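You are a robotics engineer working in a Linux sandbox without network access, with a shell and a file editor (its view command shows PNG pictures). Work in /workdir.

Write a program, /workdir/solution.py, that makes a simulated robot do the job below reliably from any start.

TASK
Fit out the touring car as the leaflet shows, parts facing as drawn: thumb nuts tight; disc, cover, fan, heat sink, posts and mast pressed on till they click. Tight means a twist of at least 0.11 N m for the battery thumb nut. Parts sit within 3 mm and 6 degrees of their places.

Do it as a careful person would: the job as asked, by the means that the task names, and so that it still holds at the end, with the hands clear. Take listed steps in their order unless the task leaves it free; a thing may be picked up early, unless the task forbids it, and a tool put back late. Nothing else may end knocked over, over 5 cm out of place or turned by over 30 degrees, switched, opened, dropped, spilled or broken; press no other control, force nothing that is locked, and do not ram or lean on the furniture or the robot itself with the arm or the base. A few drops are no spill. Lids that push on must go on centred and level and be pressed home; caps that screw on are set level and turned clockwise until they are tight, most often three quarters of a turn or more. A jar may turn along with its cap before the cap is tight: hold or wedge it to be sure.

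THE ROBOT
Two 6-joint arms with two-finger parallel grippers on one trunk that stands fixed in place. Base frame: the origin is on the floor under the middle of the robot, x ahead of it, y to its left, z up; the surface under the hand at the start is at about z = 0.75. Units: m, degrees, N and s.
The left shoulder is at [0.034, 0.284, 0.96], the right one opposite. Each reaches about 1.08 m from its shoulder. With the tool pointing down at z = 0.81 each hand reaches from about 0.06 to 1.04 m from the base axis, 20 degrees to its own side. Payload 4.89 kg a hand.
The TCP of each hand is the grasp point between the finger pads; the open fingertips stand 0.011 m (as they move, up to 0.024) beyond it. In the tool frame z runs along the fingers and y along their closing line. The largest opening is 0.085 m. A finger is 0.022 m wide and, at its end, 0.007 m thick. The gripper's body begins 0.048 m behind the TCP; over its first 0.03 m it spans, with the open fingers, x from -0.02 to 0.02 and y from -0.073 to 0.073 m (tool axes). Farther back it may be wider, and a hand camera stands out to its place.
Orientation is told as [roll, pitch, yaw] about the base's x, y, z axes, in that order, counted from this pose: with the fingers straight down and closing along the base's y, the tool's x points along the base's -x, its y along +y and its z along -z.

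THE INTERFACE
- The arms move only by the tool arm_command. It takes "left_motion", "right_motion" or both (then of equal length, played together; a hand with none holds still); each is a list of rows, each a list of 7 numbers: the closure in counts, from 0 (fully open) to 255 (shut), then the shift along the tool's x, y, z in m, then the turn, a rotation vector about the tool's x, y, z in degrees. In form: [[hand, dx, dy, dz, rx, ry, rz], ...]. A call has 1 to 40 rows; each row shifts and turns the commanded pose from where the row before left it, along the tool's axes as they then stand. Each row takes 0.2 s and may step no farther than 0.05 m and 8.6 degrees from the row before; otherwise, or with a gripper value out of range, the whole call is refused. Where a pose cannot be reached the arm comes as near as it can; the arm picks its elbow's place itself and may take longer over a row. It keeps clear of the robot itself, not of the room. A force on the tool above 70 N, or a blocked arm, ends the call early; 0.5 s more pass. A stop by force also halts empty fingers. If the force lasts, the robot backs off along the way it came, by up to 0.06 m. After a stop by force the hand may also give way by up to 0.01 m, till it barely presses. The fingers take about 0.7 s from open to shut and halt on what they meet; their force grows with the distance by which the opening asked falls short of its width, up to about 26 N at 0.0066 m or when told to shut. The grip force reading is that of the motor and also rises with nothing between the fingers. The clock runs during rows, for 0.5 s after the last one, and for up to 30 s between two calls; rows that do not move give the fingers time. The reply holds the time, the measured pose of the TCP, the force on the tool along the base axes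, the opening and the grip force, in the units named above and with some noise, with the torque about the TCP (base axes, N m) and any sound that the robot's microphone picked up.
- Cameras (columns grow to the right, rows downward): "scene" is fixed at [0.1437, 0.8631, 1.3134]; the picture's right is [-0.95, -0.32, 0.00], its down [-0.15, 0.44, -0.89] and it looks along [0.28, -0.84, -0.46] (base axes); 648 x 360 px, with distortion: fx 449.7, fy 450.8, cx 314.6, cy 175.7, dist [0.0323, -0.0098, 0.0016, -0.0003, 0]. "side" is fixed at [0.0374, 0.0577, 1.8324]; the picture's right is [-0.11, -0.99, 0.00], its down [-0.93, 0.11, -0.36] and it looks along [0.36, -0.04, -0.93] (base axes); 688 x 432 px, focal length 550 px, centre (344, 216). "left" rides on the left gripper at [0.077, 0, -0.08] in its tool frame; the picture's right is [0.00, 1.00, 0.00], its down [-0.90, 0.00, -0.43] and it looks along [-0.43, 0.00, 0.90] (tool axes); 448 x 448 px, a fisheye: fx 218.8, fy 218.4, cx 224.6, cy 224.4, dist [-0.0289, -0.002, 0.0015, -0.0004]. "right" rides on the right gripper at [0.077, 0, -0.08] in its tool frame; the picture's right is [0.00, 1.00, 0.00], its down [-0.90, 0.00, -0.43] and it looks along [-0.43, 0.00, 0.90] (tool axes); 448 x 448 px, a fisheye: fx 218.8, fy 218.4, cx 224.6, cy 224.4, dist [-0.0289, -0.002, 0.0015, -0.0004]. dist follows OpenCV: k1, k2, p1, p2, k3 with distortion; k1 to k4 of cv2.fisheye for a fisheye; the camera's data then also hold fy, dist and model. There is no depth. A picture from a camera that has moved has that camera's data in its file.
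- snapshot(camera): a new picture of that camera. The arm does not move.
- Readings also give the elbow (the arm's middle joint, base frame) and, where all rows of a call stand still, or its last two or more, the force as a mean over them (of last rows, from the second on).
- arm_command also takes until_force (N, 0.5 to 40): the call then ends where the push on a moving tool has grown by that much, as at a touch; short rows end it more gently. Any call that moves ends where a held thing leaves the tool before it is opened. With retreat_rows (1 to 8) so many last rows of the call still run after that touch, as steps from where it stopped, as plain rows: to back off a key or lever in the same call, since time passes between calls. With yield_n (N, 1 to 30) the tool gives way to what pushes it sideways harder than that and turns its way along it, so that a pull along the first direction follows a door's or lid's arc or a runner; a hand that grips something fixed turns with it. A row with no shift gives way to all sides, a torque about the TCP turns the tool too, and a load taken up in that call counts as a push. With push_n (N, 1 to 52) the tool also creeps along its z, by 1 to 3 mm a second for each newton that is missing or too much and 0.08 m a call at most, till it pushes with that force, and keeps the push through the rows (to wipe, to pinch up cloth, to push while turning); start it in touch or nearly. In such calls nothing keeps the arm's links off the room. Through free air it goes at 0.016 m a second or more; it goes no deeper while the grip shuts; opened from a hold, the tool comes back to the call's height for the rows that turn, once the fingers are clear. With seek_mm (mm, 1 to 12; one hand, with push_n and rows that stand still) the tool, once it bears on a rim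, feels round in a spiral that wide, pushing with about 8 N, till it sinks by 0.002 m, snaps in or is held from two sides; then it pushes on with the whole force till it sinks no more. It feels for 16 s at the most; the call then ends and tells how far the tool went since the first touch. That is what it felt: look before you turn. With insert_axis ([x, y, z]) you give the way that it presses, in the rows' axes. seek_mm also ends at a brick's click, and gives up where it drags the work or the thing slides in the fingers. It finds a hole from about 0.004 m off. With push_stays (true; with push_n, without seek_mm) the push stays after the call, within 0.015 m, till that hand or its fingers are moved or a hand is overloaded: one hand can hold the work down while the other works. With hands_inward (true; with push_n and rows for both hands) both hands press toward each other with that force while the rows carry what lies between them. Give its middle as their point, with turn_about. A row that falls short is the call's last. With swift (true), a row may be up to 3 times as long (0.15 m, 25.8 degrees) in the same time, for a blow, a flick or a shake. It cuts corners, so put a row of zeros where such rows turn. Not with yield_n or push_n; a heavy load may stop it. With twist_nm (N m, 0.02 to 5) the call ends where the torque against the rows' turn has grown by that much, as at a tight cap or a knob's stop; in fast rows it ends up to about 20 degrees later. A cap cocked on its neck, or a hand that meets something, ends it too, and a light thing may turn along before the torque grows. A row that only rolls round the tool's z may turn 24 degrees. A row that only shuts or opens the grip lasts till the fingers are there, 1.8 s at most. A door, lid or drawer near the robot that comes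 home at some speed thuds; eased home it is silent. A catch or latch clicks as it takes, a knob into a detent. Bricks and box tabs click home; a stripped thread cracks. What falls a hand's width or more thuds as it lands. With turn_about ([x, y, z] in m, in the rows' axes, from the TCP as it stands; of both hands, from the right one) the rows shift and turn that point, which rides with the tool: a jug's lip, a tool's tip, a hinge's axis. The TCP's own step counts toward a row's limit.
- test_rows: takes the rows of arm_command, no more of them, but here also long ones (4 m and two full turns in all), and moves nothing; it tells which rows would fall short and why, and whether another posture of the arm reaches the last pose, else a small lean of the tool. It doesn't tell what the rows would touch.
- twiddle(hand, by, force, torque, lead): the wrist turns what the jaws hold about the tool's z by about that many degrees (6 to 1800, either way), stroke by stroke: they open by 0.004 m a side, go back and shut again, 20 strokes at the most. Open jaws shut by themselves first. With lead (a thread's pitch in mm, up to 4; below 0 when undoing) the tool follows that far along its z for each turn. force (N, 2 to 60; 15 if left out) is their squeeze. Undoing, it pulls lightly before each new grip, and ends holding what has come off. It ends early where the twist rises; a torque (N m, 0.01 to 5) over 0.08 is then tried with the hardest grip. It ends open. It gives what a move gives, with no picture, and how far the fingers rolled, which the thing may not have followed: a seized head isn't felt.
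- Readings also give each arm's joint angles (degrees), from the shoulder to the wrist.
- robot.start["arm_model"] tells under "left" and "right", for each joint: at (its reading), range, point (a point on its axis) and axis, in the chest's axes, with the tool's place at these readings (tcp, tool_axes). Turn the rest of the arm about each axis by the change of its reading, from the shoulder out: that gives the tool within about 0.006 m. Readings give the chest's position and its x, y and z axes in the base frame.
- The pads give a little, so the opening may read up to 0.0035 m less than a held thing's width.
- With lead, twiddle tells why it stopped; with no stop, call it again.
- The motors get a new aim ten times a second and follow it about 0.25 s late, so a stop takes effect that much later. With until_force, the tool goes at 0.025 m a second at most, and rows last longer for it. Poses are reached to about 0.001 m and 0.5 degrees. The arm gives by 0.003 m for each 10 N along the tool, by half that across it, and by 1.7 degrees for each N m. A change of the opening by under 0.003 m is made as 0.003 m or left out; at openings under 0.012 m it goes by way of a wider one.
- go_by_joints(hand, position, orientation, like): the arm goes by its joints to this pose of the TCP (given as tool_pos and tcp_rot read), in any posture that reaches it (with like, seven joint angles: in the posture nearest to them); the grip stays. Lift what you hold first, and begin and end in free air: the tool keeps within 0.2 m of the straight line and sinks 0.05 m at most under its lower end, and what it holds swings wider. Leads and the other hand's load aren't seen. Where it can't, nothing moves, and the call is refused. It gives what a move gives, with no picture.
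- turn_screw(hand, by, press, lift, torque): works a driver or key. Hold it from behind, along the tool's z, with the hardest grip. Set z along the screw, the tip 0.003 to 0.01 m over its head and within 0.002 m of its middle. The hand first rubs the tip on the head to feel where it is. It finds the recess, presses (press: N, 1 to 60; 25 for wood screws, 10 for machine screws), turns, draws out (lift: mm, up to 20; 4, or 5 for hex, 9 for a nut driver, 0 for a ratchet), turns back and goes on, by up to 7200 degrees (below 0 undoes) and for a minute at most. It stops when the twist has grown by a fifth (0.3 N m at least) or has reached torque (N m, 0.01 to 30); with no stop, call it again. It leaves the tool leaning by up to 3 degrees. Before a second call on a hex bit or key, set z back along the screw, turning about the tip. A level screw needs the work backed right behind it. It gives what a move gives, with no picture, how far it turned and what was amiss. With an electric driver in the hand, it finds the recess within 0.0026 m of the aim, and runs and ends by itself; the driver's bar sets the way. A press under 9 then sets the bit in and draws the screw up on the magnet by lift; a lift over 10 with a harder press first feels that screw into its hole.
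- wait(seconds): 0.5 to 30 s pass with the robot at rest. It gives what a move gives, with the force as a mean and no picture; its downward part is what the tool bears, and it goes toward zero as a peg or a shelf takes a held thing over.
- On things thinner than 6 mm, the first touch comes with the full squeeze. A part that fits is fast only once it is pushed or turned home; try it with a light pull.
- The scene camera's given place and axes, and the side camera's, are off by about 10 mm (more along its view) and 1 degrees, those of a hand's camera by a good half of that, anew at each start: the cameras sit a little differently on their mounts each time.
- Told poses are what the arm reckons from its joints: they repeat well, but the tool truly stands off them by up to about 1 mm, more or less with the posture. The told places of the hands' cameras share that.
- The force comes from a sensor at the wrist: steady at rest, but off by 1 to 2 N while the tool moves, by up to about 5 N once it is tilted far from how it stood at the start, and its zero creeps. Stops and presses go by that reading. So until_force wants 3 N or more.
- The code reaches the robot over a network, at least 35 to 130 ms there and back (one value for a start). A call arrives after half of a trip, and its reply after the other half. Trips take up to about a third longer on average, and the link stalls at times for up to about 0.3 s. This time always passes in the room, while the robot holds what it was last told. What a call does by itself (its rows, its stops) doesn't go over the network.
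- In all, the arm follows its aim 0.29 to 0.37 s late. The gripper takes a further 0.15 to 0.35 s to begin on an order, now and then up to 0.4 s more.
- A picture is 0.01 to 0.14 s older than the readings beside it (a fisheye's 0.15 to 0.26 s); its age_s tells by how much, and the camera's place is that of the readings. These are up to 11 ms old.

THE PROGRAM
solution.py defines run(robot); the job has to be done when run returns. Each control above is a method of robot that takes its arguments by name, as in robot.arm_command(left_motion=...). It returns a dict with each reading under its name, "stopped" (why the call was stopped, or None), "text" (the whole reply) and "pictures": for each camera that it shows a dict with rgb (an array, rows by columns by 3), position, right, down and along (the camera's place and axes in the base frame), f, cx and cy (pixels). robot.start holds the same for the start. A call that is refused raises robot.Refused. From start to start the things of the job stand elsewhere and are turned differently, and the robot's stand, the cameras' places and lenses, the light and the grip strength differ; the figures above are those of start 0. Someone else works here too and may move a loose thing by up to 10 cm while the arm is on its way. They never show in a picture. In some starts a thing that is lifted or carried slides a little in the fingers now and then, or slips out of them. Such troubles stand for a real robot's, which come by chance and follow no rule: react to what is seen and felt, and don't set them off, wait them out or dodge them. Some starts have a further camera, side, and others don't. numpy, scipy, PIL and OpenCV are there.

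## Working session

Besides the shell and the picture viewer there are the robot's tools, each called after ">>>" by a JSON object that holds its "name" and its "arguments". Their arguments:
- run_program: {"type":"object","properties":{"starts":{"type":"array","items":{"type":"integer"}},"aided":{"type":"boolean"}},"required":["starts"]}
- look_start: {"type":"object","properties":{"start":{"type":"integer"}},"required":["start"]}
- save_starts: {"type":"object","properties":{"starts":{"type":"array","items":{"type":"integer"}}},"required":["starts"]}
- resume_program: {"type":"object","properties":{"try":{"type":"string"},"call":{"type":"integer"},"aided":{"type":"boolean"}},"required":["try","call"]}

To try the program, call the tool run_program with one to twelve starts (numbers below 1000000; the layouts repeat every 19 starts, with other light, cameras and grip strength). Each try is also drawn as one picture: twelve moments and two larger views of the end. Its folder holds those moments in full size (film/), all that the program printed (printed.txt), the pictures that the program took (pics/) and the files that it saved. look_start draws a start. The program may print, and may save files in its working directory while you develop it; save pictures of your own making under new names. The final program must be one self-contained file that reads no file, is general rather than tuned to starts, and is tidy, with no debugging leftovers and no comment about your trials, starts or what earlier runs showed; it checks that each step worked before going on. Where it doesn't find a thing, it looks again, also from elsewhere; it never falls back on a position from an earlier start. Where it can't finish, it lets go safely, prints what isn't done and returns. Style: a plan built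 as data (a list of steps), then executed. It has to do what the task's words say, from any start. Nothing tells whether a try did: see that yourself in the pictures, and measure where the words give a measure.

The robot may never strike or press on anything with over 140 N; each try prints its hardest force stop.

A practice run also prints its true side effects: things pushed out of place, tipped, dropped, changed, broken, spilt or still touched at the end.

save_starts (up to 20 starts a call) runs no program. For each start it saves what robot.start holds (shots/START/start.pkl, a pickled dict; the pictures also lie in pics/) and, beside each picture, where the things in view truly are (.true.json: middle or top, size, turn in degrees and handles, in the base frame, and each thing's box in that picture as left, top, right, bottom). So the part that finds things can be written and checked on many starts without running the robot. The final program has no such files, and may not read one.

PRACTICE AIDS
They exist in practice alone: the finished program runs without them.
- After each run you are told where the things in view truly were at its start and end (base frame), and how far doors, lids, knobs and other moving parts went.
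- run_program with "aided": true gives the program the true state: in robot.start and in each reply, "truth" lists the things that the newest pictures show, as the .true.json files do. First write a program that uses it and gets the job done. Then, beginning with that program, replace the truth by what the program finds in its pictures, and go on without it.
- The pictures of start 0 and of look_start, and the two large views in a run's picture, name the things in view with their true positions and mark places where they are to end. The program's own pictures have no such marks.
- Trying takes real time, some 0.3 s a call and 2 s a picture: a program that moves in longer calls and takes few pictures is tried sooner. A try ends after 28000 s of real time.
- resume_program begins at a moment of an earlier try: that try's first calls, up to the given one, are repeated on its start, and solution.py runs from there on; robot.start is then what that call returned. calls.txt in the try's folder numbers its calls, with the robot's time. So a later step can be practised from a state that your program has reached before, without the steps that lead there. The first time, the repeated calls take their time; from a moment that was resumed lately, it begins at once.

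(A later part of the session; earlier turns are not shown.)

View /workdir/tmp/a.png

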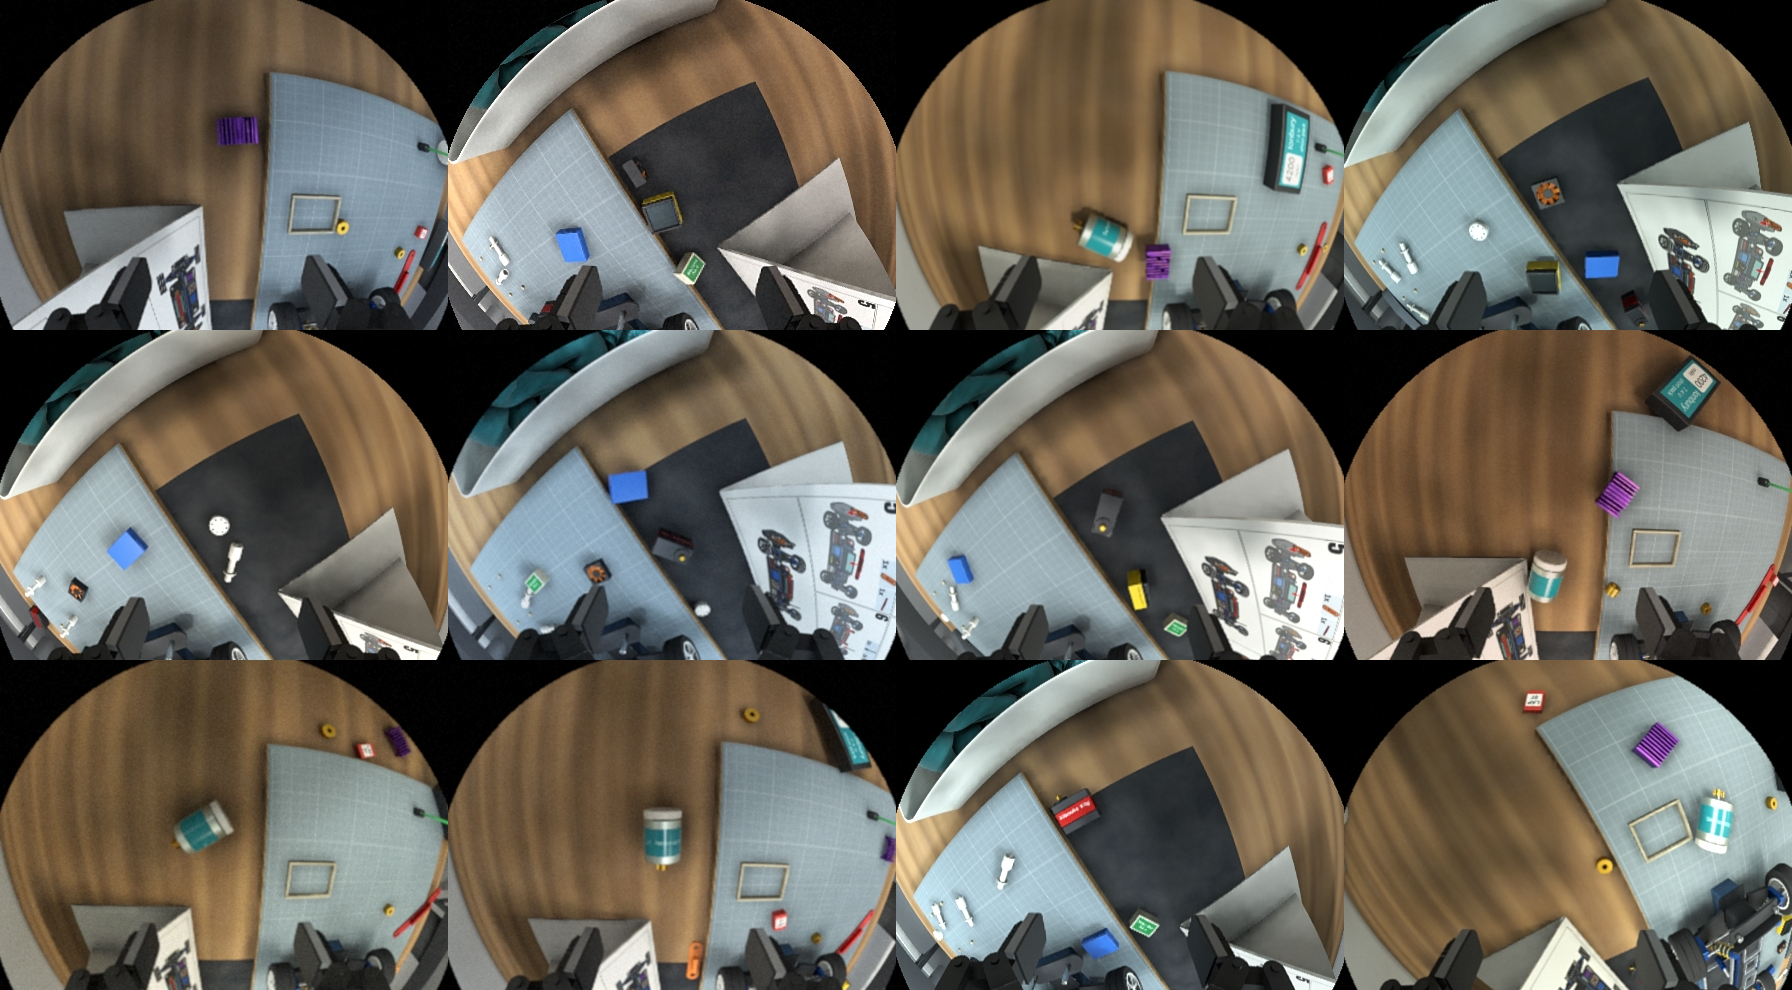

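```bash
cd /workdir && wc -l src/*.py dev/*.py && cat src/10_geometry.py
```

```text
   214 src/10_geometry.py
   252 src/20_models.py
   185 src/30_vision.py
   132 src/40_arm.py
   182 src/50_planning.py
    78 src/55_calibration.py
    79 src/60_cell.py
    28 dev/base0.py
    58 dev/base1.py
    50 dev/calib_sift.py
    18 dev/camlib.py
    20 dev/data.py
    19 dev/fake.py
  1120 dev/lib.py
    79 dev/tools.py
     6 dev/x_base.py
     6 dev/x_survey.py
  2526 total
"""Fit out the touring car as its leaflet shows.

Every part, the car and the hand are modelled as unions of convex prisms. The hand cameras find
the models in the room, a planner picks grips that clear the surroundings, and each part is
seated by touch and then checked by eye. Lengths are in millimetres, angles in degrees and poses
are 4 x 4 matrices.
"""
from dataclasses import dataclass, field
from functools import cached_property, lru_cache
from itertools import product

import cv2
import numpy as np
from scipy.spatial.transform import Rotation

cv2.setNumThreads(1)

# ---------------------------------------------------------------------------------------------
# Poses and solids
# ---------------------------------------------------------------------------------------------

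X, Y, Z = np.eye(3)
SAME = np.eye(4)


def pose_of(rotation, position):
    pose = np.eye(4)
    pose[:3, :3], pose[:3, 3] = rotation, position
    return pose


def shift(x=0.0, y=0.0, z=0.0):
    return pose_of(np.eye(3), (x, y, z))


def turn(axis, degrees=1.0):
    return pose_of(cv2.Rodrigues(np.radians(degrees) * np.asarray(axis, float))[0], 0)


def inverse(pose):
    return pose_of(pose[:3, :3].T, -pose[:3, 3] @ pose[:3, :3])


def moved(pose, points):
    return points @ pose[:3, :3].T + pose[:3, 3]


def placed(pose, position):
    return pose_of(pose[:3, :3], position)


def rotation_vector(pose):
    return Rotation.from_matrix(pose[:3, :3]).as_rotvec(degrees=True)


def angle_between(a, b):
    cosine = ((a[:3, :3] * b[:3, :3]).sum() - 1) / 2
    return float(np.degrees(np.arccos(np.clip(cosine, -1, 1))))


def length(vectors):
    return np.sqrt(np.square(vectors).sum(-1))


def unit(vectors):
    return vectors / (length(vectors)[..., None] + 1e-12)


def spread(count):
    """The middles of so many equal pieces of the range from 0 to 1."""
    count = max(1, int(round(count)))
    return (np.arange(count) + 0.5) / count


@dataclass
class Prism:
    """A convex, anticlockwise outline drawn out along the z axis of a frame."""
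    paint: str
    outline: np.ndarray
    span: tuple
    frame: np.ndarray

    @cached_property
    def corners(self):
        rings = [np.c_[self.outline, np.full(len(self.outline), z)] for z in self.span]
        return moved(self.frame, np.array(rings))

    @cached_property
    def normals(self):
        sides = unit(np.roll(self.outline, -1, 0) - self.outline)
        local = np.vstack([np.c_[sides[:, 1], -sides[:, 0], 0 * sides[:, 0]], -Z, Z])
        return local @ self.frame[:3, :3].T

    @cached_property
    def offsets(self):
        low, high = self.corners
        return (self.normals * np.vstack([low, low[0], high[0]])).sum(1)

    def edges(self):
        """Each edge as its two ends and the normals of its two faces."""
        (low, high), normals, count = self.corners, self.normals, len(self.outline)
        for i in range(count):
            yield low[i], high[i], normals[i], normals[(i - 1) % count]
            yield low[i], low[(i + 1) % count], normals[i], normals[-2]
            yield high[i], high[(i + 1) % count], normals[i], normals[-1]

    def skin(self, step):
        """Points on the faces about a step apart, as rows of place, normal and area."""
        (low, high), rows = self.corners, []
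        rise = high[0] - low[0]
        for a, b, normal in zip(low, np.roll(low, -1, 0), self.normals):
            shares = list(product(spread(length(b - a) / step), spread(length(rise) / step)))
            area = length(b - a) * length(rise) / len(shares)
            rows += [[*(a + u * (b - a) + v * rise), *normal, area] for u, v in shares]
        least, size = self.outline.min(0), np.ptp(self.outline, axis=0)
        grid = least + size * np.array(list(product(*map(spread, size / step))))
        area = size.prod() / len(grid)
        for z, normal in zip(self.span, self.normals[-2:]):
            points = moved(self.frame, np.c_[grid, np.full(len(grid), z)])
            inside = (points @ self.normals[:-2].T <= self.offsets[:-2] + 1e-6).all(1)
            rows += [[*point, *normal, area] for point in points[inside]]
        return np.array(rows)


def extent(size):
    """A pair of bounds as it stands, or a size centred on zero."""
    return tuple(sorted(size)) if np.ndim(size) else (-size / 2, size / 2)


def slab(paint, outline, z, frame=SAME):
    return Prism(paint, np.array(outline, float), extent(z), frame)


def box(paint, x, y, z, frame=SAME):
    (x0, x1), (y0, y1) = extent(x), extent(y)
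    return slab(paint, [(x0, y0), (x1, y0), (x1, y1), (x0, y1)], z, frame)


def arc(x, y, radius, start, end, count):
    angles = np.radians(start + (end - start) * spread(count))
    radius *= 1 + np.radians((end - start) / count) ** 2 / 12
    return list(np.c_[x + radius * np.cos(angles), y + radius * np.sin(angles)])


def rod(paint, diameter, z, frame=SAME):
    return slab(paint, arc(0, 0, diameter / 2, 0, 360, 12 if diameter < 10 else 20), z, frame)


class Solid:
    """A union of prisms, with what is needed to draw it, fit it and keep clear of it."""

    def __init__(self, prisms, step=1.5):
        self.prisms, self.step = prisms, step
        self.normals = np.vstack([p.normals for p in prisms])
        self.offsets = np.concatenate([p.offsets for p in prisms])
        self.sizes = np.array([len(p.offsets) for p in prisms])
        self.paints = np.array([p.paint for p in prisms])
        corners = [p.corners.reshape(-1, 3) for p in prisms]
        self.middles = np.array([c.mean(0) for c in corners])
        self.radii = np.array([length(c - c.mean(0)).max() for c in corners])
        self.corners = np.vstack(corners)
        self.radius = length(self.corners).max()

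    def clearance(self, points):
        """How far the points are outside the solid, at least; below zero inside."""
        gaps = points @ self.normals.T - self.offsets
        return np.maximum.reduceat(gaps, np.cumsum(self.sizes) - self.sizes, -1).min(-1)

    def cast(self, origin, rays):
        """Where unit rays from one origin first meet the solid: distance, prism and normal."""
        count = len(rays)
        axis, towards = unit(rays.sum(0)), self.middles - origin
        cone = np.arccos(np.clip((rays @ axis).min(initial=1), -1, 1))
        widths = np.arcsin(np.minimum(self.radii / length(towards), 1))
        near = np.arccos(np.clip(unit(towards) @ axis, -1, 1)) < cone + widths
        near |= length(towards) < self.radii
        if not count or not near.any():
            return np.full(count, np.inf), np.zeros(count, int), np.zeros((count, 3))
        faces, sizes = np.repeat(near, self.sizes), self.sizes[near]
        normals, starts = self.normals[faces], np.cumsum(sizes) - sizes
        slopes = (normals @ rays.T + 1e-9).astype(np.float32)
        depths = (self.offsets[faces] - normals @ origin).astype(np.float32)[:, None] / slopes
        entries = np.where(slopes < 0, depths, -np.inf)
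        enter = np.maximum.reduceat(entries, starts)
        leave = np.minimum.reduceat(np.where(slopes > 0, depths, np.inf), starts)
        enter[(enter > leave) | (enter < 0)] = np.inf
        distance = enter.min(0)
        return distance, np.flatnonzero(near)[enter.argmin(0)], normals[(entries == distance).argmax(0)]

    @cached_property
    def edges(self):
        """Points on the edges, as rows of place, direction and the normals of both faces."""
        rows = np.array([[*(a + share * (b - a)), *unit(b - a), *first, *second]
                         for prism in self.prisms for a, b, first, second in prism.edges()
                         if length(b - a) > 0.6 for share in spread(length(b - a) / self.step)])
        return rows[self.outermost(rows[:, :3], -0.3)]

    def outermost(self, points, least):
        pieces = np.array_split(points, 1 + len(points) // 1000)
        return np.concatenate([self.clearance(piece) > least for piece in pieces])

    @lru_cache(maxsize=None)
    def skin(self, step):
        """The outer surface, as rows of place, normal and area, and the paint of each row."""
        pieces = [prism.skin(step) for prism in self.prisms]
        rows, paints = np.vstack(pieces), np.repeat(self.paints, [len(p) for p in pieces])
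        outer = self.outermost(rows[:, :3] + 0.02 * rows[:, 3:6], 0) & (rows[:, 6] > 0.05 * step ** 2)
        return rows[outer], paints[outer]

    @cached_property
    def cloud(self):
        return np.vstack([self.edges[:, :3], self.skin(self.step)[0][:, :3]])
```

```bash
cd /workdir && cat src/20_models.py
```

```text
# ---------------------------------------------------------------------------------------------
# The parts, each in a frame that is level and faces forward when the part is seated
# ---------------------------------------------------------------------------------------------

ALONG_X, ALONG_Y = turn(Y, 90), turn(X, -90)
TWO_WAYS = [SAME, turn(Z, 180)]
FOUR_WAYS = [turn(Z, angle) for angle in range(0, 360, 90)]
ANY_WAY = [turn(Z, angle) for angle in range(0, 360, 15)]
EITHER_FACE = [SAME, turn(X, 180)]


@dataclass
class Handle:
    """Two opposite patches for the pads, a width apart along the y axis of a frame."""
    frame: np.ndarray
    width: float
    size: tuple
    round: bool = False


def flats(x, y, z, axes="xyz"):
    """The handles of a box, closed on along the named axes."""
    bounds = np.array([extent(x), extent(y), extent(z)], float)
    sizes, centre = np.ptp(bounds, axis=1), shift(*bounds.mean(1))
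    frames = {"x": (turn(Z, 90), [1, 0, 2]), "y": (SAME, [0, 1, 2]), "z": (turn(X, 90), [0, 2, 1])}
    return [Handle(centre @ frame, sizes[b], (sizes[a], sizes[c])) for frame, (a, b, c) in map(frames.get, axes)]


def rounds(diameter, z, frame=SAME):
    """The handles of a cylinder, closed on across its axis."""
    low, high = extent(z)
    return [Handle(frame @ shift(z=(low + high) / 2) @ spin, diameter, (0, high - low), True)
            for spin in ANY_WAY[:12]]


def face(z):
    """The thin span of something printed on a face at this height."""
    return z, z + np.sign(z) * 0.05


def stadium(paint, width, span, z, frame=SAME):
    centre = (span - width) / 2
    return slab(paint, arc(0, centre, width / 2, 0, 180, 8) + arc(0, -centre, width / 2, 180, 360, 8), z, frame)


def rim(paint, x, y, wall, z, frame=SAME):
    """Four walls round an opening of x by y."""
    return ([box(paint, (side * x / 2, side * (x / 2 + wall)), y + 2 * wall, z, frame) for side in (1, -1)]
            + [box(paint, x, (side * y / 2, side * (y / 2 + wall)), z, frame) for side in (1, -1)])


@dataclass(eq=False)
class Kind:
    """A kind of part: its shape, the paints that give it away, its like turns and its handles."""
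    name: str
    prisms: list
    marks: tuple
    turns: list
    handles: list
    count: int = 1

    @cached_property
    def solid(self):
        return Solid(self.prisms)


MOTOR = Kind(
    "motor",
    [rod("white", 34.5, (17.5, 25), ALONG_Y), rod("steel", 36, (8.5, 17.5), ALONG_Y),
     rod("teal", 36, (-17.3, 8.5), ALONG_Y), rod("steel", 36, (-25, -17.3), ALONG_Y),
     rod("steel", 3, (-29.5, -25), ALONG_Y), rod("brass", 10.5, (-35, -29.5), ALONG_Y)],
    ("teal",), [turn(Y, angle) for angle in range(0, 360, 15)], rounds(36, (-25, 17), ALONG_Y))
CONTROLLER = Kind(
    "speed controller",
    [box("yellow", 34, 32, (-10.5, 4.3)), box("black", 32, 30.5, (4.3, 10.5))],
    ("yellow",), TWO_WAYS, flats(34, 32, (-10.5, 4.3), "xy"))
RECEIVER = Kind(
    "receiver",
    [box("cream", 30, 22, 16), box("green", 25, 17.5, face(8))],
    ("green", "cream"), TWO_WAYS, flats(30, 22, 16))
SERVO = Kind(
    "servo",
    [box("black", 40, 20, (-20.5, -12.5)), box("red", 40, 20, (-12.5, 4.3)), box("black", 40, 20, (4.3, 12.3)),
     rod("black", 15.5, (12.3, 15.3), shift(9.8)), rod("brass", 5, (15.3, 20.5), shift(9.8))],
    ("red",), [SAME], flats(40, 20, (-20.5, 12.3), "xy"))
HEAT_SINK = Kind(
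    "heat sink",
    [box("purple", 37, 26, (-2, 8))]
    + [slab("purple", [(side * x, z) for x, z in [(7, -2), (14, -8), (18.5, -8), (18.5, -2)][::side]], 26,
            turn(X, 90)) for side in (1, -1)],
    ("purple",), TWO_WAYS, flats(37, 26, 16, "x") + flats(37, 26, (-2, 8), "y"))
FAN = Kind(
    "fan",
    [box("black", 25, 25, 11), rod("orange", 22, face(5.5)), rod("black", 9.6, face(5.55))],
    ("orange",), FOUR_WAYS, flats(25, 25, 11, "xy"))
COVER = Kind(
    "cover",
    [box("blue", 37, 29, (4, 6.5))] + rim("blue", 31.4, 23.4, 2.8, (-6.5, 4)),
    ("blue",), TWO_WAYS, flats(37, 29, 13, "xy"))
DISC = Kind(
    "disc",
    [rod("white", 20, 9), rod("shade", 6, face(-4.5))],
    ("white",), ANY_WAY, rounds(20, 9))
FOAM = Kind(
    "foam bumper",
    [slab("foam", [(18, -25), (18, 25)] + arc(-5.6, 53.3, 12.6, 25, 180, 5) + arc(-5.6, -53.3, 12.6, 180, 335, 5),
          18)]
    + [rod("shade", 7, face(z), shift(-7.6, y)) for y in (30, -30) for z in (9, -9)],
    ("foam",), EITHER_FACE, flats(36, 50, 18, "x"))
TRANSPONDER = Kind(
    "transponder",
    [box("red", 17, 24, 12), box("white", 14, 14, face(6))],
    ("red",), TWO_WAYS, flats(17, 24, 12))
BATTERY = Kind(
    "battery",
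    [box("black", 96, 47, 25), box("teal", 80, 38, face(12.5)), box("white", (-37.3, -3.8), 31, face(12.55))],
    ("teal",), TWO_WAYS, flats(96, 47, 25, "yz"))
PLATE = Kind(
    "bumper plate",
    [stadium("orange", 18, 78, (-6, -3.2)), box("orange", 6.6, 27, (-3.2, 6))]
    + [rod("shade", 7.3, (-6.05, -3.15), shift(0, y)) for y in (30, -30)],
    ("orange",), TWO_WAYS, flats(6.6, 27, (-3.2, 6), "xy"))
STRAP = Kind(
    "strap",
    [stadium("red", 18, 138, (-6, -3.2), turn(Z, 90)), box("red", 55.5, 7, (-3.2, 6))]
    + [rod("shade", 5.5, (-6.05, -3.15), shift(x)) for x in (60, -60)],
    ("red",), TWO_WAYS, flats(55.5, 7, (-3.2, 6), "yx"))
MAST = Kind(
    "mast",
    [rod("black", 11.5, (-42.5, -27)), rod("green", 3, (-27, 35.5)), rod("black", 4.6, (35.5, 42.5))],
    ("green",), ANY_WAY, rounds(11.5, (-42.5, -27)))
NUT = Kind(
    "thumb nut",
    [rod("brass", 16, 11), rod("shade", 5, 11.1)],
    ("brass",), ANY_WAY, rounds(16, 11), count=2)
POST = Kind(
    "post",
    [rod("white", 13, (-23, -8)), rod("white", 7, (-8, 23)), rod("white", 14, (10.3, 12.4)),
     rod("shade", 7.5, face(-23))],
    ("white",), ANY_WAY, rounds(13, (-23, -8)) + rounds(7, (12.4, 23)), count=4)


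# ---------------------------------------------------------------------------------------------
# The car and its bench, in the car's frame: x forward, y left, z up from the board it stands on
# ---------------------------------------------------------------------------------------------

TABLE_TOP, DECK_TOP, WALL_X = -16.0, 29.0, -660.0
BOARD = (-399, 399), (-106, 202)
MAT = (-115, 335), (-276, 223)
TABLE = (-660, 660), (-600, 263)
BAYS = [(85, -36, 17, 24, 33), (0, -33, 96, 47, 36), (72, 36, 40, 20, 41), (21, 36, 30, 22, 36),
        (-25, 36, 34, 32, 35), (-73, 32, 36, 50, 40)]
BAY_PLAY, BAY_WALL = 1.4, 3.0


def car_prisms():
    prisms = [box("stand", 174, 126, (0, DECK_TOP)), box("stand", (-156, 190), 30, (0, 26)),
              box("stand", (170, 190), 66, (0, 26)),
              box("dark", 200, 116, (26, DECK_TOP)), box("dark", (-156, 170), 46, (26, DECK_TOP)),
              box("dark", (167, 196), 102, (26, DECK_TOP)), box("dark", (-158, -139), 72, (72, 75.5)),
              rod("blue", 5, 220, shift(0, 3, 34.3) @ ALONG_X), rod("steel", 4.5, (DECK_TOP, 38), shift(-87, -49))]
    for x, y, long, wide, top in BAYS:
        prisms += rim("steel", long + BAY_PLAY, wide + BAY_PLAY, BAY_WALL, (DECK_TOP, top), shift(x, y))
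    for side in (1, -1):
        prisms += [rod("steel", 6.4, (DECK_TOP, 60), shift(184, side * 30)),
                   rod("steel", 6.4, (75.5, 84), shift(-150, side * 28)),
                   rod("blue", 8.5, (DECK_TOP, 54), shift(side * 60, -33)),
                   rod("steel", 4.5, (54, 67.5), shift(side * 60, -33)),
                   box("dark", (side * 110, side * 145), 36, (DECK_TOP, 64)),
                   box("dark", (side * 134, side * 139), 76, (64, 90)),
                   box("dark", (side * 108, side * 146), 138, (26, 38)),
                   box("dark", (side * 120, side * 138), 138, (38, 67))]
        for end in (1, -1):
            prisms += [box("stand", (end * 99, end * 106), (side * 26, side * 44), (0, DECK_TOP)),
                       rod("dark", 63, (side * 69, side * 93), shift(end * 128, 0, 50.3) @ ALONG_Y),
                       rod("dark", 15, 54, shift(end * 124, side * 42, 62) @ turn((side * 20, -end * 14, 0)))]
    return prisms


CAR = Solid(car_prisms(), step=2)
FIXTURES = Solid(rim("cream", 37.4, 51.4, BAY_WALL, (0, 6), shift(-254, -51))
                 + [rod("cream", 6, (0, 5), shift(x, y)) for x in (265, 345) for y in (123, 173)])
BIN = Solid([box("white", (425, 690), (-345, 20), (TABLE_TOP, 110))], step=6)
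LEAFLET = Solid([box("white", 423, (0, 297), (-3, 0), turn(Z, 180) @ turn(X, 60))], step=6)
BOARD_TOP = Solid([box("board", *BOARD, (-0.1, 0))], step=6)
BAY_TOPS = Solid(
    [box(paint, long + BAY_PLAY + grow, wide + BAY_PLAY + grow, (top - 0.1, top + lift), shift(x, y))
     for x, y, long, wide, top in BAYS for paint, grow, lift in (("steel", 2 * BAY_WALL, 0), ("dark", 0, 0.02))],
    step=3)
WHEELS = Solid([prism for prism in CAR.prisms if prism.corners[..., 2].max() > 62])


def within(points, bounds, margin=0.0):
    (x0, x1), (y0, y1) = bounds
    x, y = points[..., 0], points[..., 1]
    return (x > x0 + margin) & (x < x1 - margin) & (y > y0 + margin) & (y < y1 - margin)


def ground(points):
    """The height of the board or the table under these points."""
    return np.where(within(points, BOARD), 0.0, TABLE_TOP)


# ---------------------------------------------------------------------------------------------
# The hand, in its tool frame
# ---------------------------------------------------------------------------------------------

WIDE_OPEN, PAD_WIDTH, PAD_LENGTH = 85.0, 22.0, 37.5


def counts_for(opening):
    return float(np.interp(opening, [0, 13.2, 28.2, 52.3, 85.1], [255, 215, 170, 100, 0]))


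def fingertip(opening):
    """How far the fingertips stand beyond the grasp point at this opening."""
    return np.sqrt(57.5 ** 2 - (opening / 2 - 5.7) ** 2) - 33.2


def hand_blocks(narrow, wide):
    """The hand between two openings as blocks that run back from a front.

    Each row holds the bounds in x, the bounds in the distance from the middle along y, the front
    along z, and the room that the block needs beyond the usual margin.
    """
    inner, outer, tip = narrow / 2, wide / 2, fingertip(narrow)
    return np.array([(-11, 11, inner, outer + 7, tip, 0),
                     (-7.5, 7.5, inner, outer + 13.2, tip - 7.5, 0),
                     (-20, 20, inner + 1, outer + 17, tip - 36, 0.5),
                     (-15, 15, inner + 1, outer + 33, tip - 42, 1),
                     (-20, 20, 0, max(outer + 33, 64), -48, 1.5),
                     (-40, 40, 0, 45, -78, 4),
                     (-52, 52, 0, 52, -135, 6),
                     (0, 100, 0, 22, -62, 5)])


@lru_cache(maxsize=None)
def finger_pads(opening):
    tip = fingertip(opening)
    outline = arc(6.2, tip - 4.5, 4.5, 0, 90, 4) + arc(-6.8, tip - 4.5, 4.5, 90, 180, 4)
    outline += [(-11.3, tip - PAD_LENGTH), (10.7, tip - PAD_LENGTH)]
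    return Solid([slab("dark", outline, (side * (opening / 2 + 0.15), side * (opening / 2 + 6.8)), turn(X, 90))
                  for side in (1, -1)])


@lru_cache(maxsize=None)
def hand_solid(opening):
    """What of the hand can stand in its camera's way."""
    return Solid([box("dark", (x0 - 0.5, x1 + 0.5), (side * near, side * (far + 0.5)), (-110, front + 0.5))
                  for x0, x1, near, far, front, _ in hand_blocks(opening, opening)[:6] for side in (1, -1)])
```

```bash
cd /workdir && cat src/30_vision.py src/40_arm.py
```

```text
# ---------------------------------------------------------------------------------------------
# Pictures and edge fitting
# ---------------------------------------------------------------------------------------------

CAMERA_MOUNT = pose_of([[0, -0.9026, -0.4305], [1, 0, 0], [0, -0.4305, 0.9026]], (76.9, 0, -78.8))
FIELD_OF_VIEW = 0.985


def hidden(eye, points, screens):
    """Which points lie behind one of the screens, given as solids with their poses."""
    rays, depths = unit(points - eye), length(points - eye)
    behind = np.zeros(len(points), bool)
    for solid, pose in screens:
        behind |= solid.cast(moved(inverse(pose), eye), rays @ pose[:3, :3])[0] < depths - 1
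    return behind


class View:
    """A picture from a hand's fisheye camera, with the pose and opening of that hand."""

    def __init__(self, picture, arm):
        axes = np.stack([picture["right"], picture["down"], picture["along"]], 1)
        rotation = Rotation.from_matrix(axes @ CAMERA_MOUNT[:3, :3].T).as_matrix()
        self.arm, self.told = arm, pose_of(rotation, 1000 * arm.read("tool_pos"))
        self.opening = round(arm.opening, 1)
        self.rgb = np.ascontiguousarray(picture["rgb"])
        self.focal = np.array([picture["f"], picture["fy"]])
        self.centre = np.array([picture["cx"], picture["cy"]])
        self.bend = np.asarray(picture["dist"], float)

    @property
    def tool(self):
        return self.arm.base @ self.told

    @property
    def camera(self):
        return self.tool @ self.arm.mount

    @property
    def hand(self):
        return hand_solid(self.opening), self.tool

    @property
    def eye(self):
        return self.camera[:3, 3]

    def stretch(self, angle):
        square, k = angle * angle, self.bend
        return 1 + square * (k[0] + square * (k[1] + square * (k[2] + square * k[3])))

    def project(self, points):
        local = moved(inverse(self.camera), points)
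        radius = length(local[..., :2]) + 1e-9
        angle = np.minimum(np.arctan2(radius, local[..., 2]), 1.5)
        return self.centre + self.focal * local[..., :2] * (angle * self.stretch(angle) / radius)[..., None]

    def rays(self, pixels):
        flat = (pixels - self.centre) / self.focal
        angle = radius = length(flat) + 1e-9
        for _ in range(4):
            angle = radius / self.stretch(angle)
        return np.c_[flat * (np.sin(angle) / radius)[:, None], np.cos(angle)] @ self.camera[:3, :3].T

    def slopes(self, points):
        """How far each point's pixel moves for a millimetre along x, y and z: (..., 3, 2)."""
        points = points[..., None, :]
        return (self.project(points + 0.1 * np.eye(3)) - self.project(points - 0.1 * np.eye(3))) / 0.2

    def covers(self, pixels, margin=0.0):
        return length((pixels - self.centre) / self.focal) < FIELD_OF_VIEW - margin

    def sample(self, pixels, image=None):
        flat = pixels.astype(np.float32).reshape(len(pixels), -1, 2)
        image = self.rgb.astype(np.float32) if image is None else image
        values = cv2.remap(image, flat, None, cv2.INTER_LINEAR, borderMode=cv2.BORDER_REPLICATE)
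        return values.reshape(pixels.shape[:-1] + image.shape[2:])


class Contour:
    """The edges of a solid that a view should show, and the picture's contrast across them."""

    STEP = 0.5

    def __init__(self, view, solid, pose, screens=(), reach=5.0):
        eye, rows = moved(inverse(pose), view.eye), solid.edges
        sight = unit(rows[:, :3] - eye)
        first, second = (sight * rows[:, 6:9]).sum(1) < 0, (sight * rows[:, 9:]).sum(1) < 0
        sharp = (rows[:, 6:9] * rows[:, 9:]).sum(1) < 0.8
        drawn = (first != second) | (sharp & first)
        drawn &= view.covers(view.project(moved(pose, rows[:, :3])), 0.03)
        rows, sight = rows[drawn], sight[drawn]

        depth = length(rows[:, :3] - eye)
        across = np.cross(sight, rows[:, 3:6])
        probes = [solid.cast(eye, unit(sight + sign * 0.002 * unit(across))) for sign in (1, -1)]
        (left, left_prism, left_normal), (right, right_prism, right_normal) = probes
        paints = [np.where(np.isfinite(left), solid.paints[left_prism], ""),
                  np.where(np.isfinite(right), solid.paints[right_prism], "")]
        plain = paints[0] == paints[1]
        flush = plain & ((left_normal * right_normal).sum(1) > 0.8)
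        keep = (np.abs(np.minimum(left, right) - depth) < 1 + 0.012 * depth) & ~flush
        keep &= length(across) > 0.3
        keep[keep] = ~hidden(view.eye, moved(pose, rows[keep, :3]), screens)

        self.view, self.local, self.plain = view, rows[keep, :3], plain[keep]
        self.paints = paints[0][keep], paints[1][keep]
        self.points = moved(pose, self.local)
        self.pixels, slopes = view.project(self.points), view.slopes(self.points)
        along = np.einsum("nk,nkj->nj", rows[keep, 3:6] @ pose[:3, :3].T, slopes)
        self.share = np.minimum(length(along) * solid.step / 3, 1) * np.where(self.plain, 0.4, 1)
        self.along = unit(along)
        self.normal = self.along[:, ::-1] * (1, -1)
        self.pull = np.einsum("nkj,nj->nk", slopes, self.normal)
        self.find_steps(reach)

    def find_steps(self, reach):
        """Look along each edge's normal for steps in colour: their offsets and strengths."""
        offsets = np.arange(-reach - 2 * self.STEP, reach + 2.1 * self.STEP, self.STEP)
        if not len(self.pixels):
            self.offsets = self.strengths = np.zeros((0, len(offsets) - 4))
            return
        lines = self.pixels[:, None] + offsets[:, None] * self.normal[:, None]
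        colours = self.view.sample(lines[:, None] + np.array([-1.2, 0, 1.2])[:, None, None]
                                   * self.along[:, None, None]).mean(1)
        contrast = length(colours[:, 2:] - colours[:, :-2])
        before, peak, after = contrast[:, :-2], contrast[:, 1:-1], contrast[:, 2:]
        bend = np.minimum(before + after - 2 * peak, -1e-6)
        self.offsets = offsets[2:-2] + self.STEP * np.clip((before - after) / (2 * bend), -0.5, 0.5)
        relative = peak / (6 + 0.06 * colours[:, 2:-2].mean(2))
        self.strengths = np.where((peak >= before) & (peak > after), relative ** 2 / (1 + relative ** 2), 0)
        self.strengths *= np.sqrt(peak / (peak.max(1, keepdims=True) + 1e-6))

    def match(self, travel, spread_px):
        """The offset of the likeliest step from each edge once that has travelled, and its weight."""
        misses = self.offsets - travel[:, None]
        weights = self.strengths * np.exp(-0.5 * np.square(misses / spread_px))
        rows, best = np.arange(len(misses)), weights.argmax(1)
        return misses[rows, best], weights[rows, best] * self.share

    def support(self):
        """How much of the contour lies on steps in the picture, and how much there is of it."""
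        return self.match(np.zeros(len(self.pixels)), 0.8)[1].sum(), self.share.sum()


def solve_steps(contours, jacobians, stiffness, pull, spreads):
    """The change of some unknowns that lays contours on the steps, against a linear prior."""
    change = np.zeros(len(stiffness))
    for spread_px in spreads:
        matrix, vector = stiffness.copy(), pull - stiffness @ change
        for contour, jacobian in zip(contours, jacobians):
            misses, weights = contour.match(jacobian @ change, spread_px)
            weighted = jacobian.T * weights / (0.4 + 0.3 * spread_px) ** 2
            matrix += weighted @ jacobian
            vector += weighted @ misses
        change = change + np.linalg.solve(matrix + 1e-3 * np.eye(len(change)), vector)
    return change, matrix


def twist_jacobian(contour, frame):
    """Pixels across each edge for a shift (mm) along and a turn (degrees) about a frame's axes."""
    pull, arms = contour.pull @ frame[:3, :3], moved(inverse(frame), contour.points)
    return np.c_[pull, np.radians(np.cross(arms, pull))]


def twisted(pose, twist):
    return pose @ shift(*twist[:3]) @ turn(twist[3:])


def twist_between(a, b):
    relative = inverse(a) @ b
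    return np.r_[relative[:3, 3], rotation_vector(relative)]


def refine(solid, pose, views, screens, spreads=(3.0, 1.5, 0.8), doubt=(10,) * 3 + (30,) * 3, axes=None):
    """Fit a pose to the edges in the views; doubt bounds its change along the axes of a frame."""
    axes = placed(pose if axes is None else axes, pose[:3, 3])
    stiffness, frame, held = np.diag(1 / np.square(doubt)), axes, inverse(axes) @ pose
    for spread_px in spreads:
        contours = [Contour(view, solid, frame @ held, screens(view), 2 * spread_px + 1) for view in views]
        change, _ = solve_steps(contours, [twist_jacobian(c, frame) for c in contours], stiffness,
                                stiffness @ twist_between(frame, axes), spread_px * np.array([1, 0.8, 0.7, 0.7]))
        frame = twisted(frame, change)
    return frame @ held


# ---------------------------------------------------------------------------------------------
# The arms
# ---------------------------------------------------------------------------------------------

HAND_DOWN = turn(Y, 180)
TRUNK = Solid([box("dark", (-200, 150), 1100, (0, 960))])
ROW_SHIFT, ROW_TURN, ROW_COUNT = 45.0, 8.2, 40


class Trouble(Exception):
    """Something did not go as planned."""


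def signed_angle(a, b, axis):
    return np.degrees(np.arctan2(np.cross(a, b) @ axis, a @ b - (a @ axis) * (b @ axis)))


def wrapped(angle, middle=0.0):
    return (angle - middle + 180) % 360 - 180 + middle


class Linkage:
    """The six joints of an arm in the base frame, kept in the posture that they start in."""

    def __init__(self, model, chest):
        used = [i for i, (low, high) in enumerate(model["range"]) if high > low]
        self.angles, self.ranges = np.array(model["at"])[used], np.array(model["range"])[used]
        self.axes = unit(np.array(model["axis"])[used] @ chest[:3, :3].T)
        self.points = moved(chest, 1000 * np.array(model["point"])[used])
        self.tool = chest @ pose_of(np.transpose(model["tool_axes"]), 1000 * np.array(model["tcp"]))
        self.wrist = self.points[4] + self.axes[4] * ((self.points[5] - self.points[4]) @ self.axes[4])

    def joint(self, index, change):
        return shift(*self.points[index]) @ turn(self.axes[index], change) @ shift(*-self.points[index])

    def solve(self, tool, slack):
        """The joint angles for a tool pose and the places of elbow and wrist, or None."""
        axes, points, motion = self.axes, self.points, tool @ inverse(self.tool)
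        up, across, wrist = axes[0], axes[1], moved(motion, self.wrist)
        reach = (wrist - points[0]) * (1, 1, 0)
        aside = (self.wrist - points[0]) @ across / length(reach)
        if abs(aside) > 0.8:
            return None
        ahead = np.cross(across, Z)
        first = signed_angle(ahead, reach, up) - up[2] * np.degrees(np.arcsin(aside))
        swung = inverse(self.joint(0, first)) @ motion
        last_axis = swung[:3, :3] @ axes[5]
        fifth_axis = unit(np.cross(across, last_axis)) * np.sign(np.cross(across, axes[5]) @ axes[4])
        pitch = signed_angle(axes[4], fifth_axis, across)
        fourth_point = moved(swung, self.wrist) + turn(across, pitch)[:3, :3] @ (points[3] - self.wrist)
        upper, lower, span = (v - (v @ across) * across for v in
                              (points[2] - points[1], points[3] - points[2], fourth_point - points[1]))
        cosine = (span @ span - upper @ upper - lower @ lower) / (2 * length(upper) * length(lower))
        if abs(cosine) > 0.99 - slack / 500:
            return None
        third = np.degrees(np.arccos(cosine)) - signed_angle(upper, lower, across)
        second = signed_angle(upper + turn(across, third)[:3, :3] @ lower, span, across)
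        levelled = inverse(turn(across, pitch)) @ swung
        fifth = signed_angle(axes[5], levelled[:3, :3] @ axes[5], axes[4])
        sixth = signed_angle(axes[4], (inverse(turn(axes[4], fifth)) @ levelled)[:3, :3] @ axes[4], axes[5])
        changes = np.array([first, second, third, second + third - pitch, fifth, sixth])
        angles = wrapped(self.angles + changes, self.ranges.mean(1))
        if (angles < self.ranges[:, 0] + slack).any() or (angles > self.ranges[:, 1] - slack).any():
            return None
        elbow = moved(self.joint(1, second), points[2])
        return angles, np.vstack([moved(self.joint(0, first), np.array([elbow, fourth_point])), wrist])


class Arm:
    """One arm with its hand and camera. Its poses are in the bench's frame, as it sees that."""

    def __init__(self, robot, side):
        self.robot, self.side, self.reading = robot, side, robot.start
        chest = pose_of(np.transpose(robot.start["chest axes"]), 1000 * np.array(robot.start["chest position"]))
        self.linkage = Linkage(robot.start["arm_model"][side], chest)
        self.base, self.mount = SAME, CAMERA_MOUNT
        self.counts = counts_for(self.opening)

    def read(self, name):
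        return np.array(self.reading[f"{self.side}_{name}"], float)

    @property
    def tool(self):
        rotation = Rotation.from_euler("xyz", self.read("tcp_rot"), degrees=True).as_matrix()
        return self.base @ pose_of(rotation, 1000 * self.read("tool_pos")) @ HAND_DOWN

    @property
    def opening(self):
        return 1000 * float(self.read("width"))

    def posture(self, tool, slack=6):
        """The joint angles for a tool pose and the places of elbow and wrist, or None."""
        solution = self.linkage.solve(inverse(self.base) @ tool, slack)
        return solution and (solution[0], moved(self.base, solution[1]))

    def rows(self, way, stride=ROW_SHIFT):
        rows, here = [], self.tool
        for there in way:
            twist = twist_between(here, there)
            count = int(np.ceil(max(length(twist[:3]) / stride, length(twist[3:]) / ROW_TURN, 1e-9)))
            for done in np.arange(count) / count:
                step = twist[:3] @ turn(twist[3:], done)[:3, :3] / count / 1000
                rows.append([self.counts, *step.tolist(), *(twist[3:] / count).tolist()])
            here = there
        return rows

    def still(self, count):
        return [[self.counts] + [0.0] * 6] * count

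    def send(self, rows, **options):
        """Play rows, and tell why they were stopped, if they were."""
        for start in range(0, len(rows), ROW_COUNT):
            self.reading = self.robot.arm_command(**{f"{self.side}_motion": rows[start:start + ROW_COUNT]}, **options)
            if self.reading["stopped"]:
                break
        return self.reading["stopped"]

    def follow(self, way, stride=ROW_SHIFT):
        """Go through free air along the poses of a way."""
        stopped = self.send(self.rows(way, stride) + self.still(1))
        if stopped:
            raise Trouble(f"the {self.side} arm was {stopped}")

    def set_opening(self, opening):
        self.counts = counts_for(opening)
        self.send(self.still(3))

    def picture(self):
        picture = self.robot.snapshot(camera=self.side)["pictures"][self.side]
        return View(picture, self)
```

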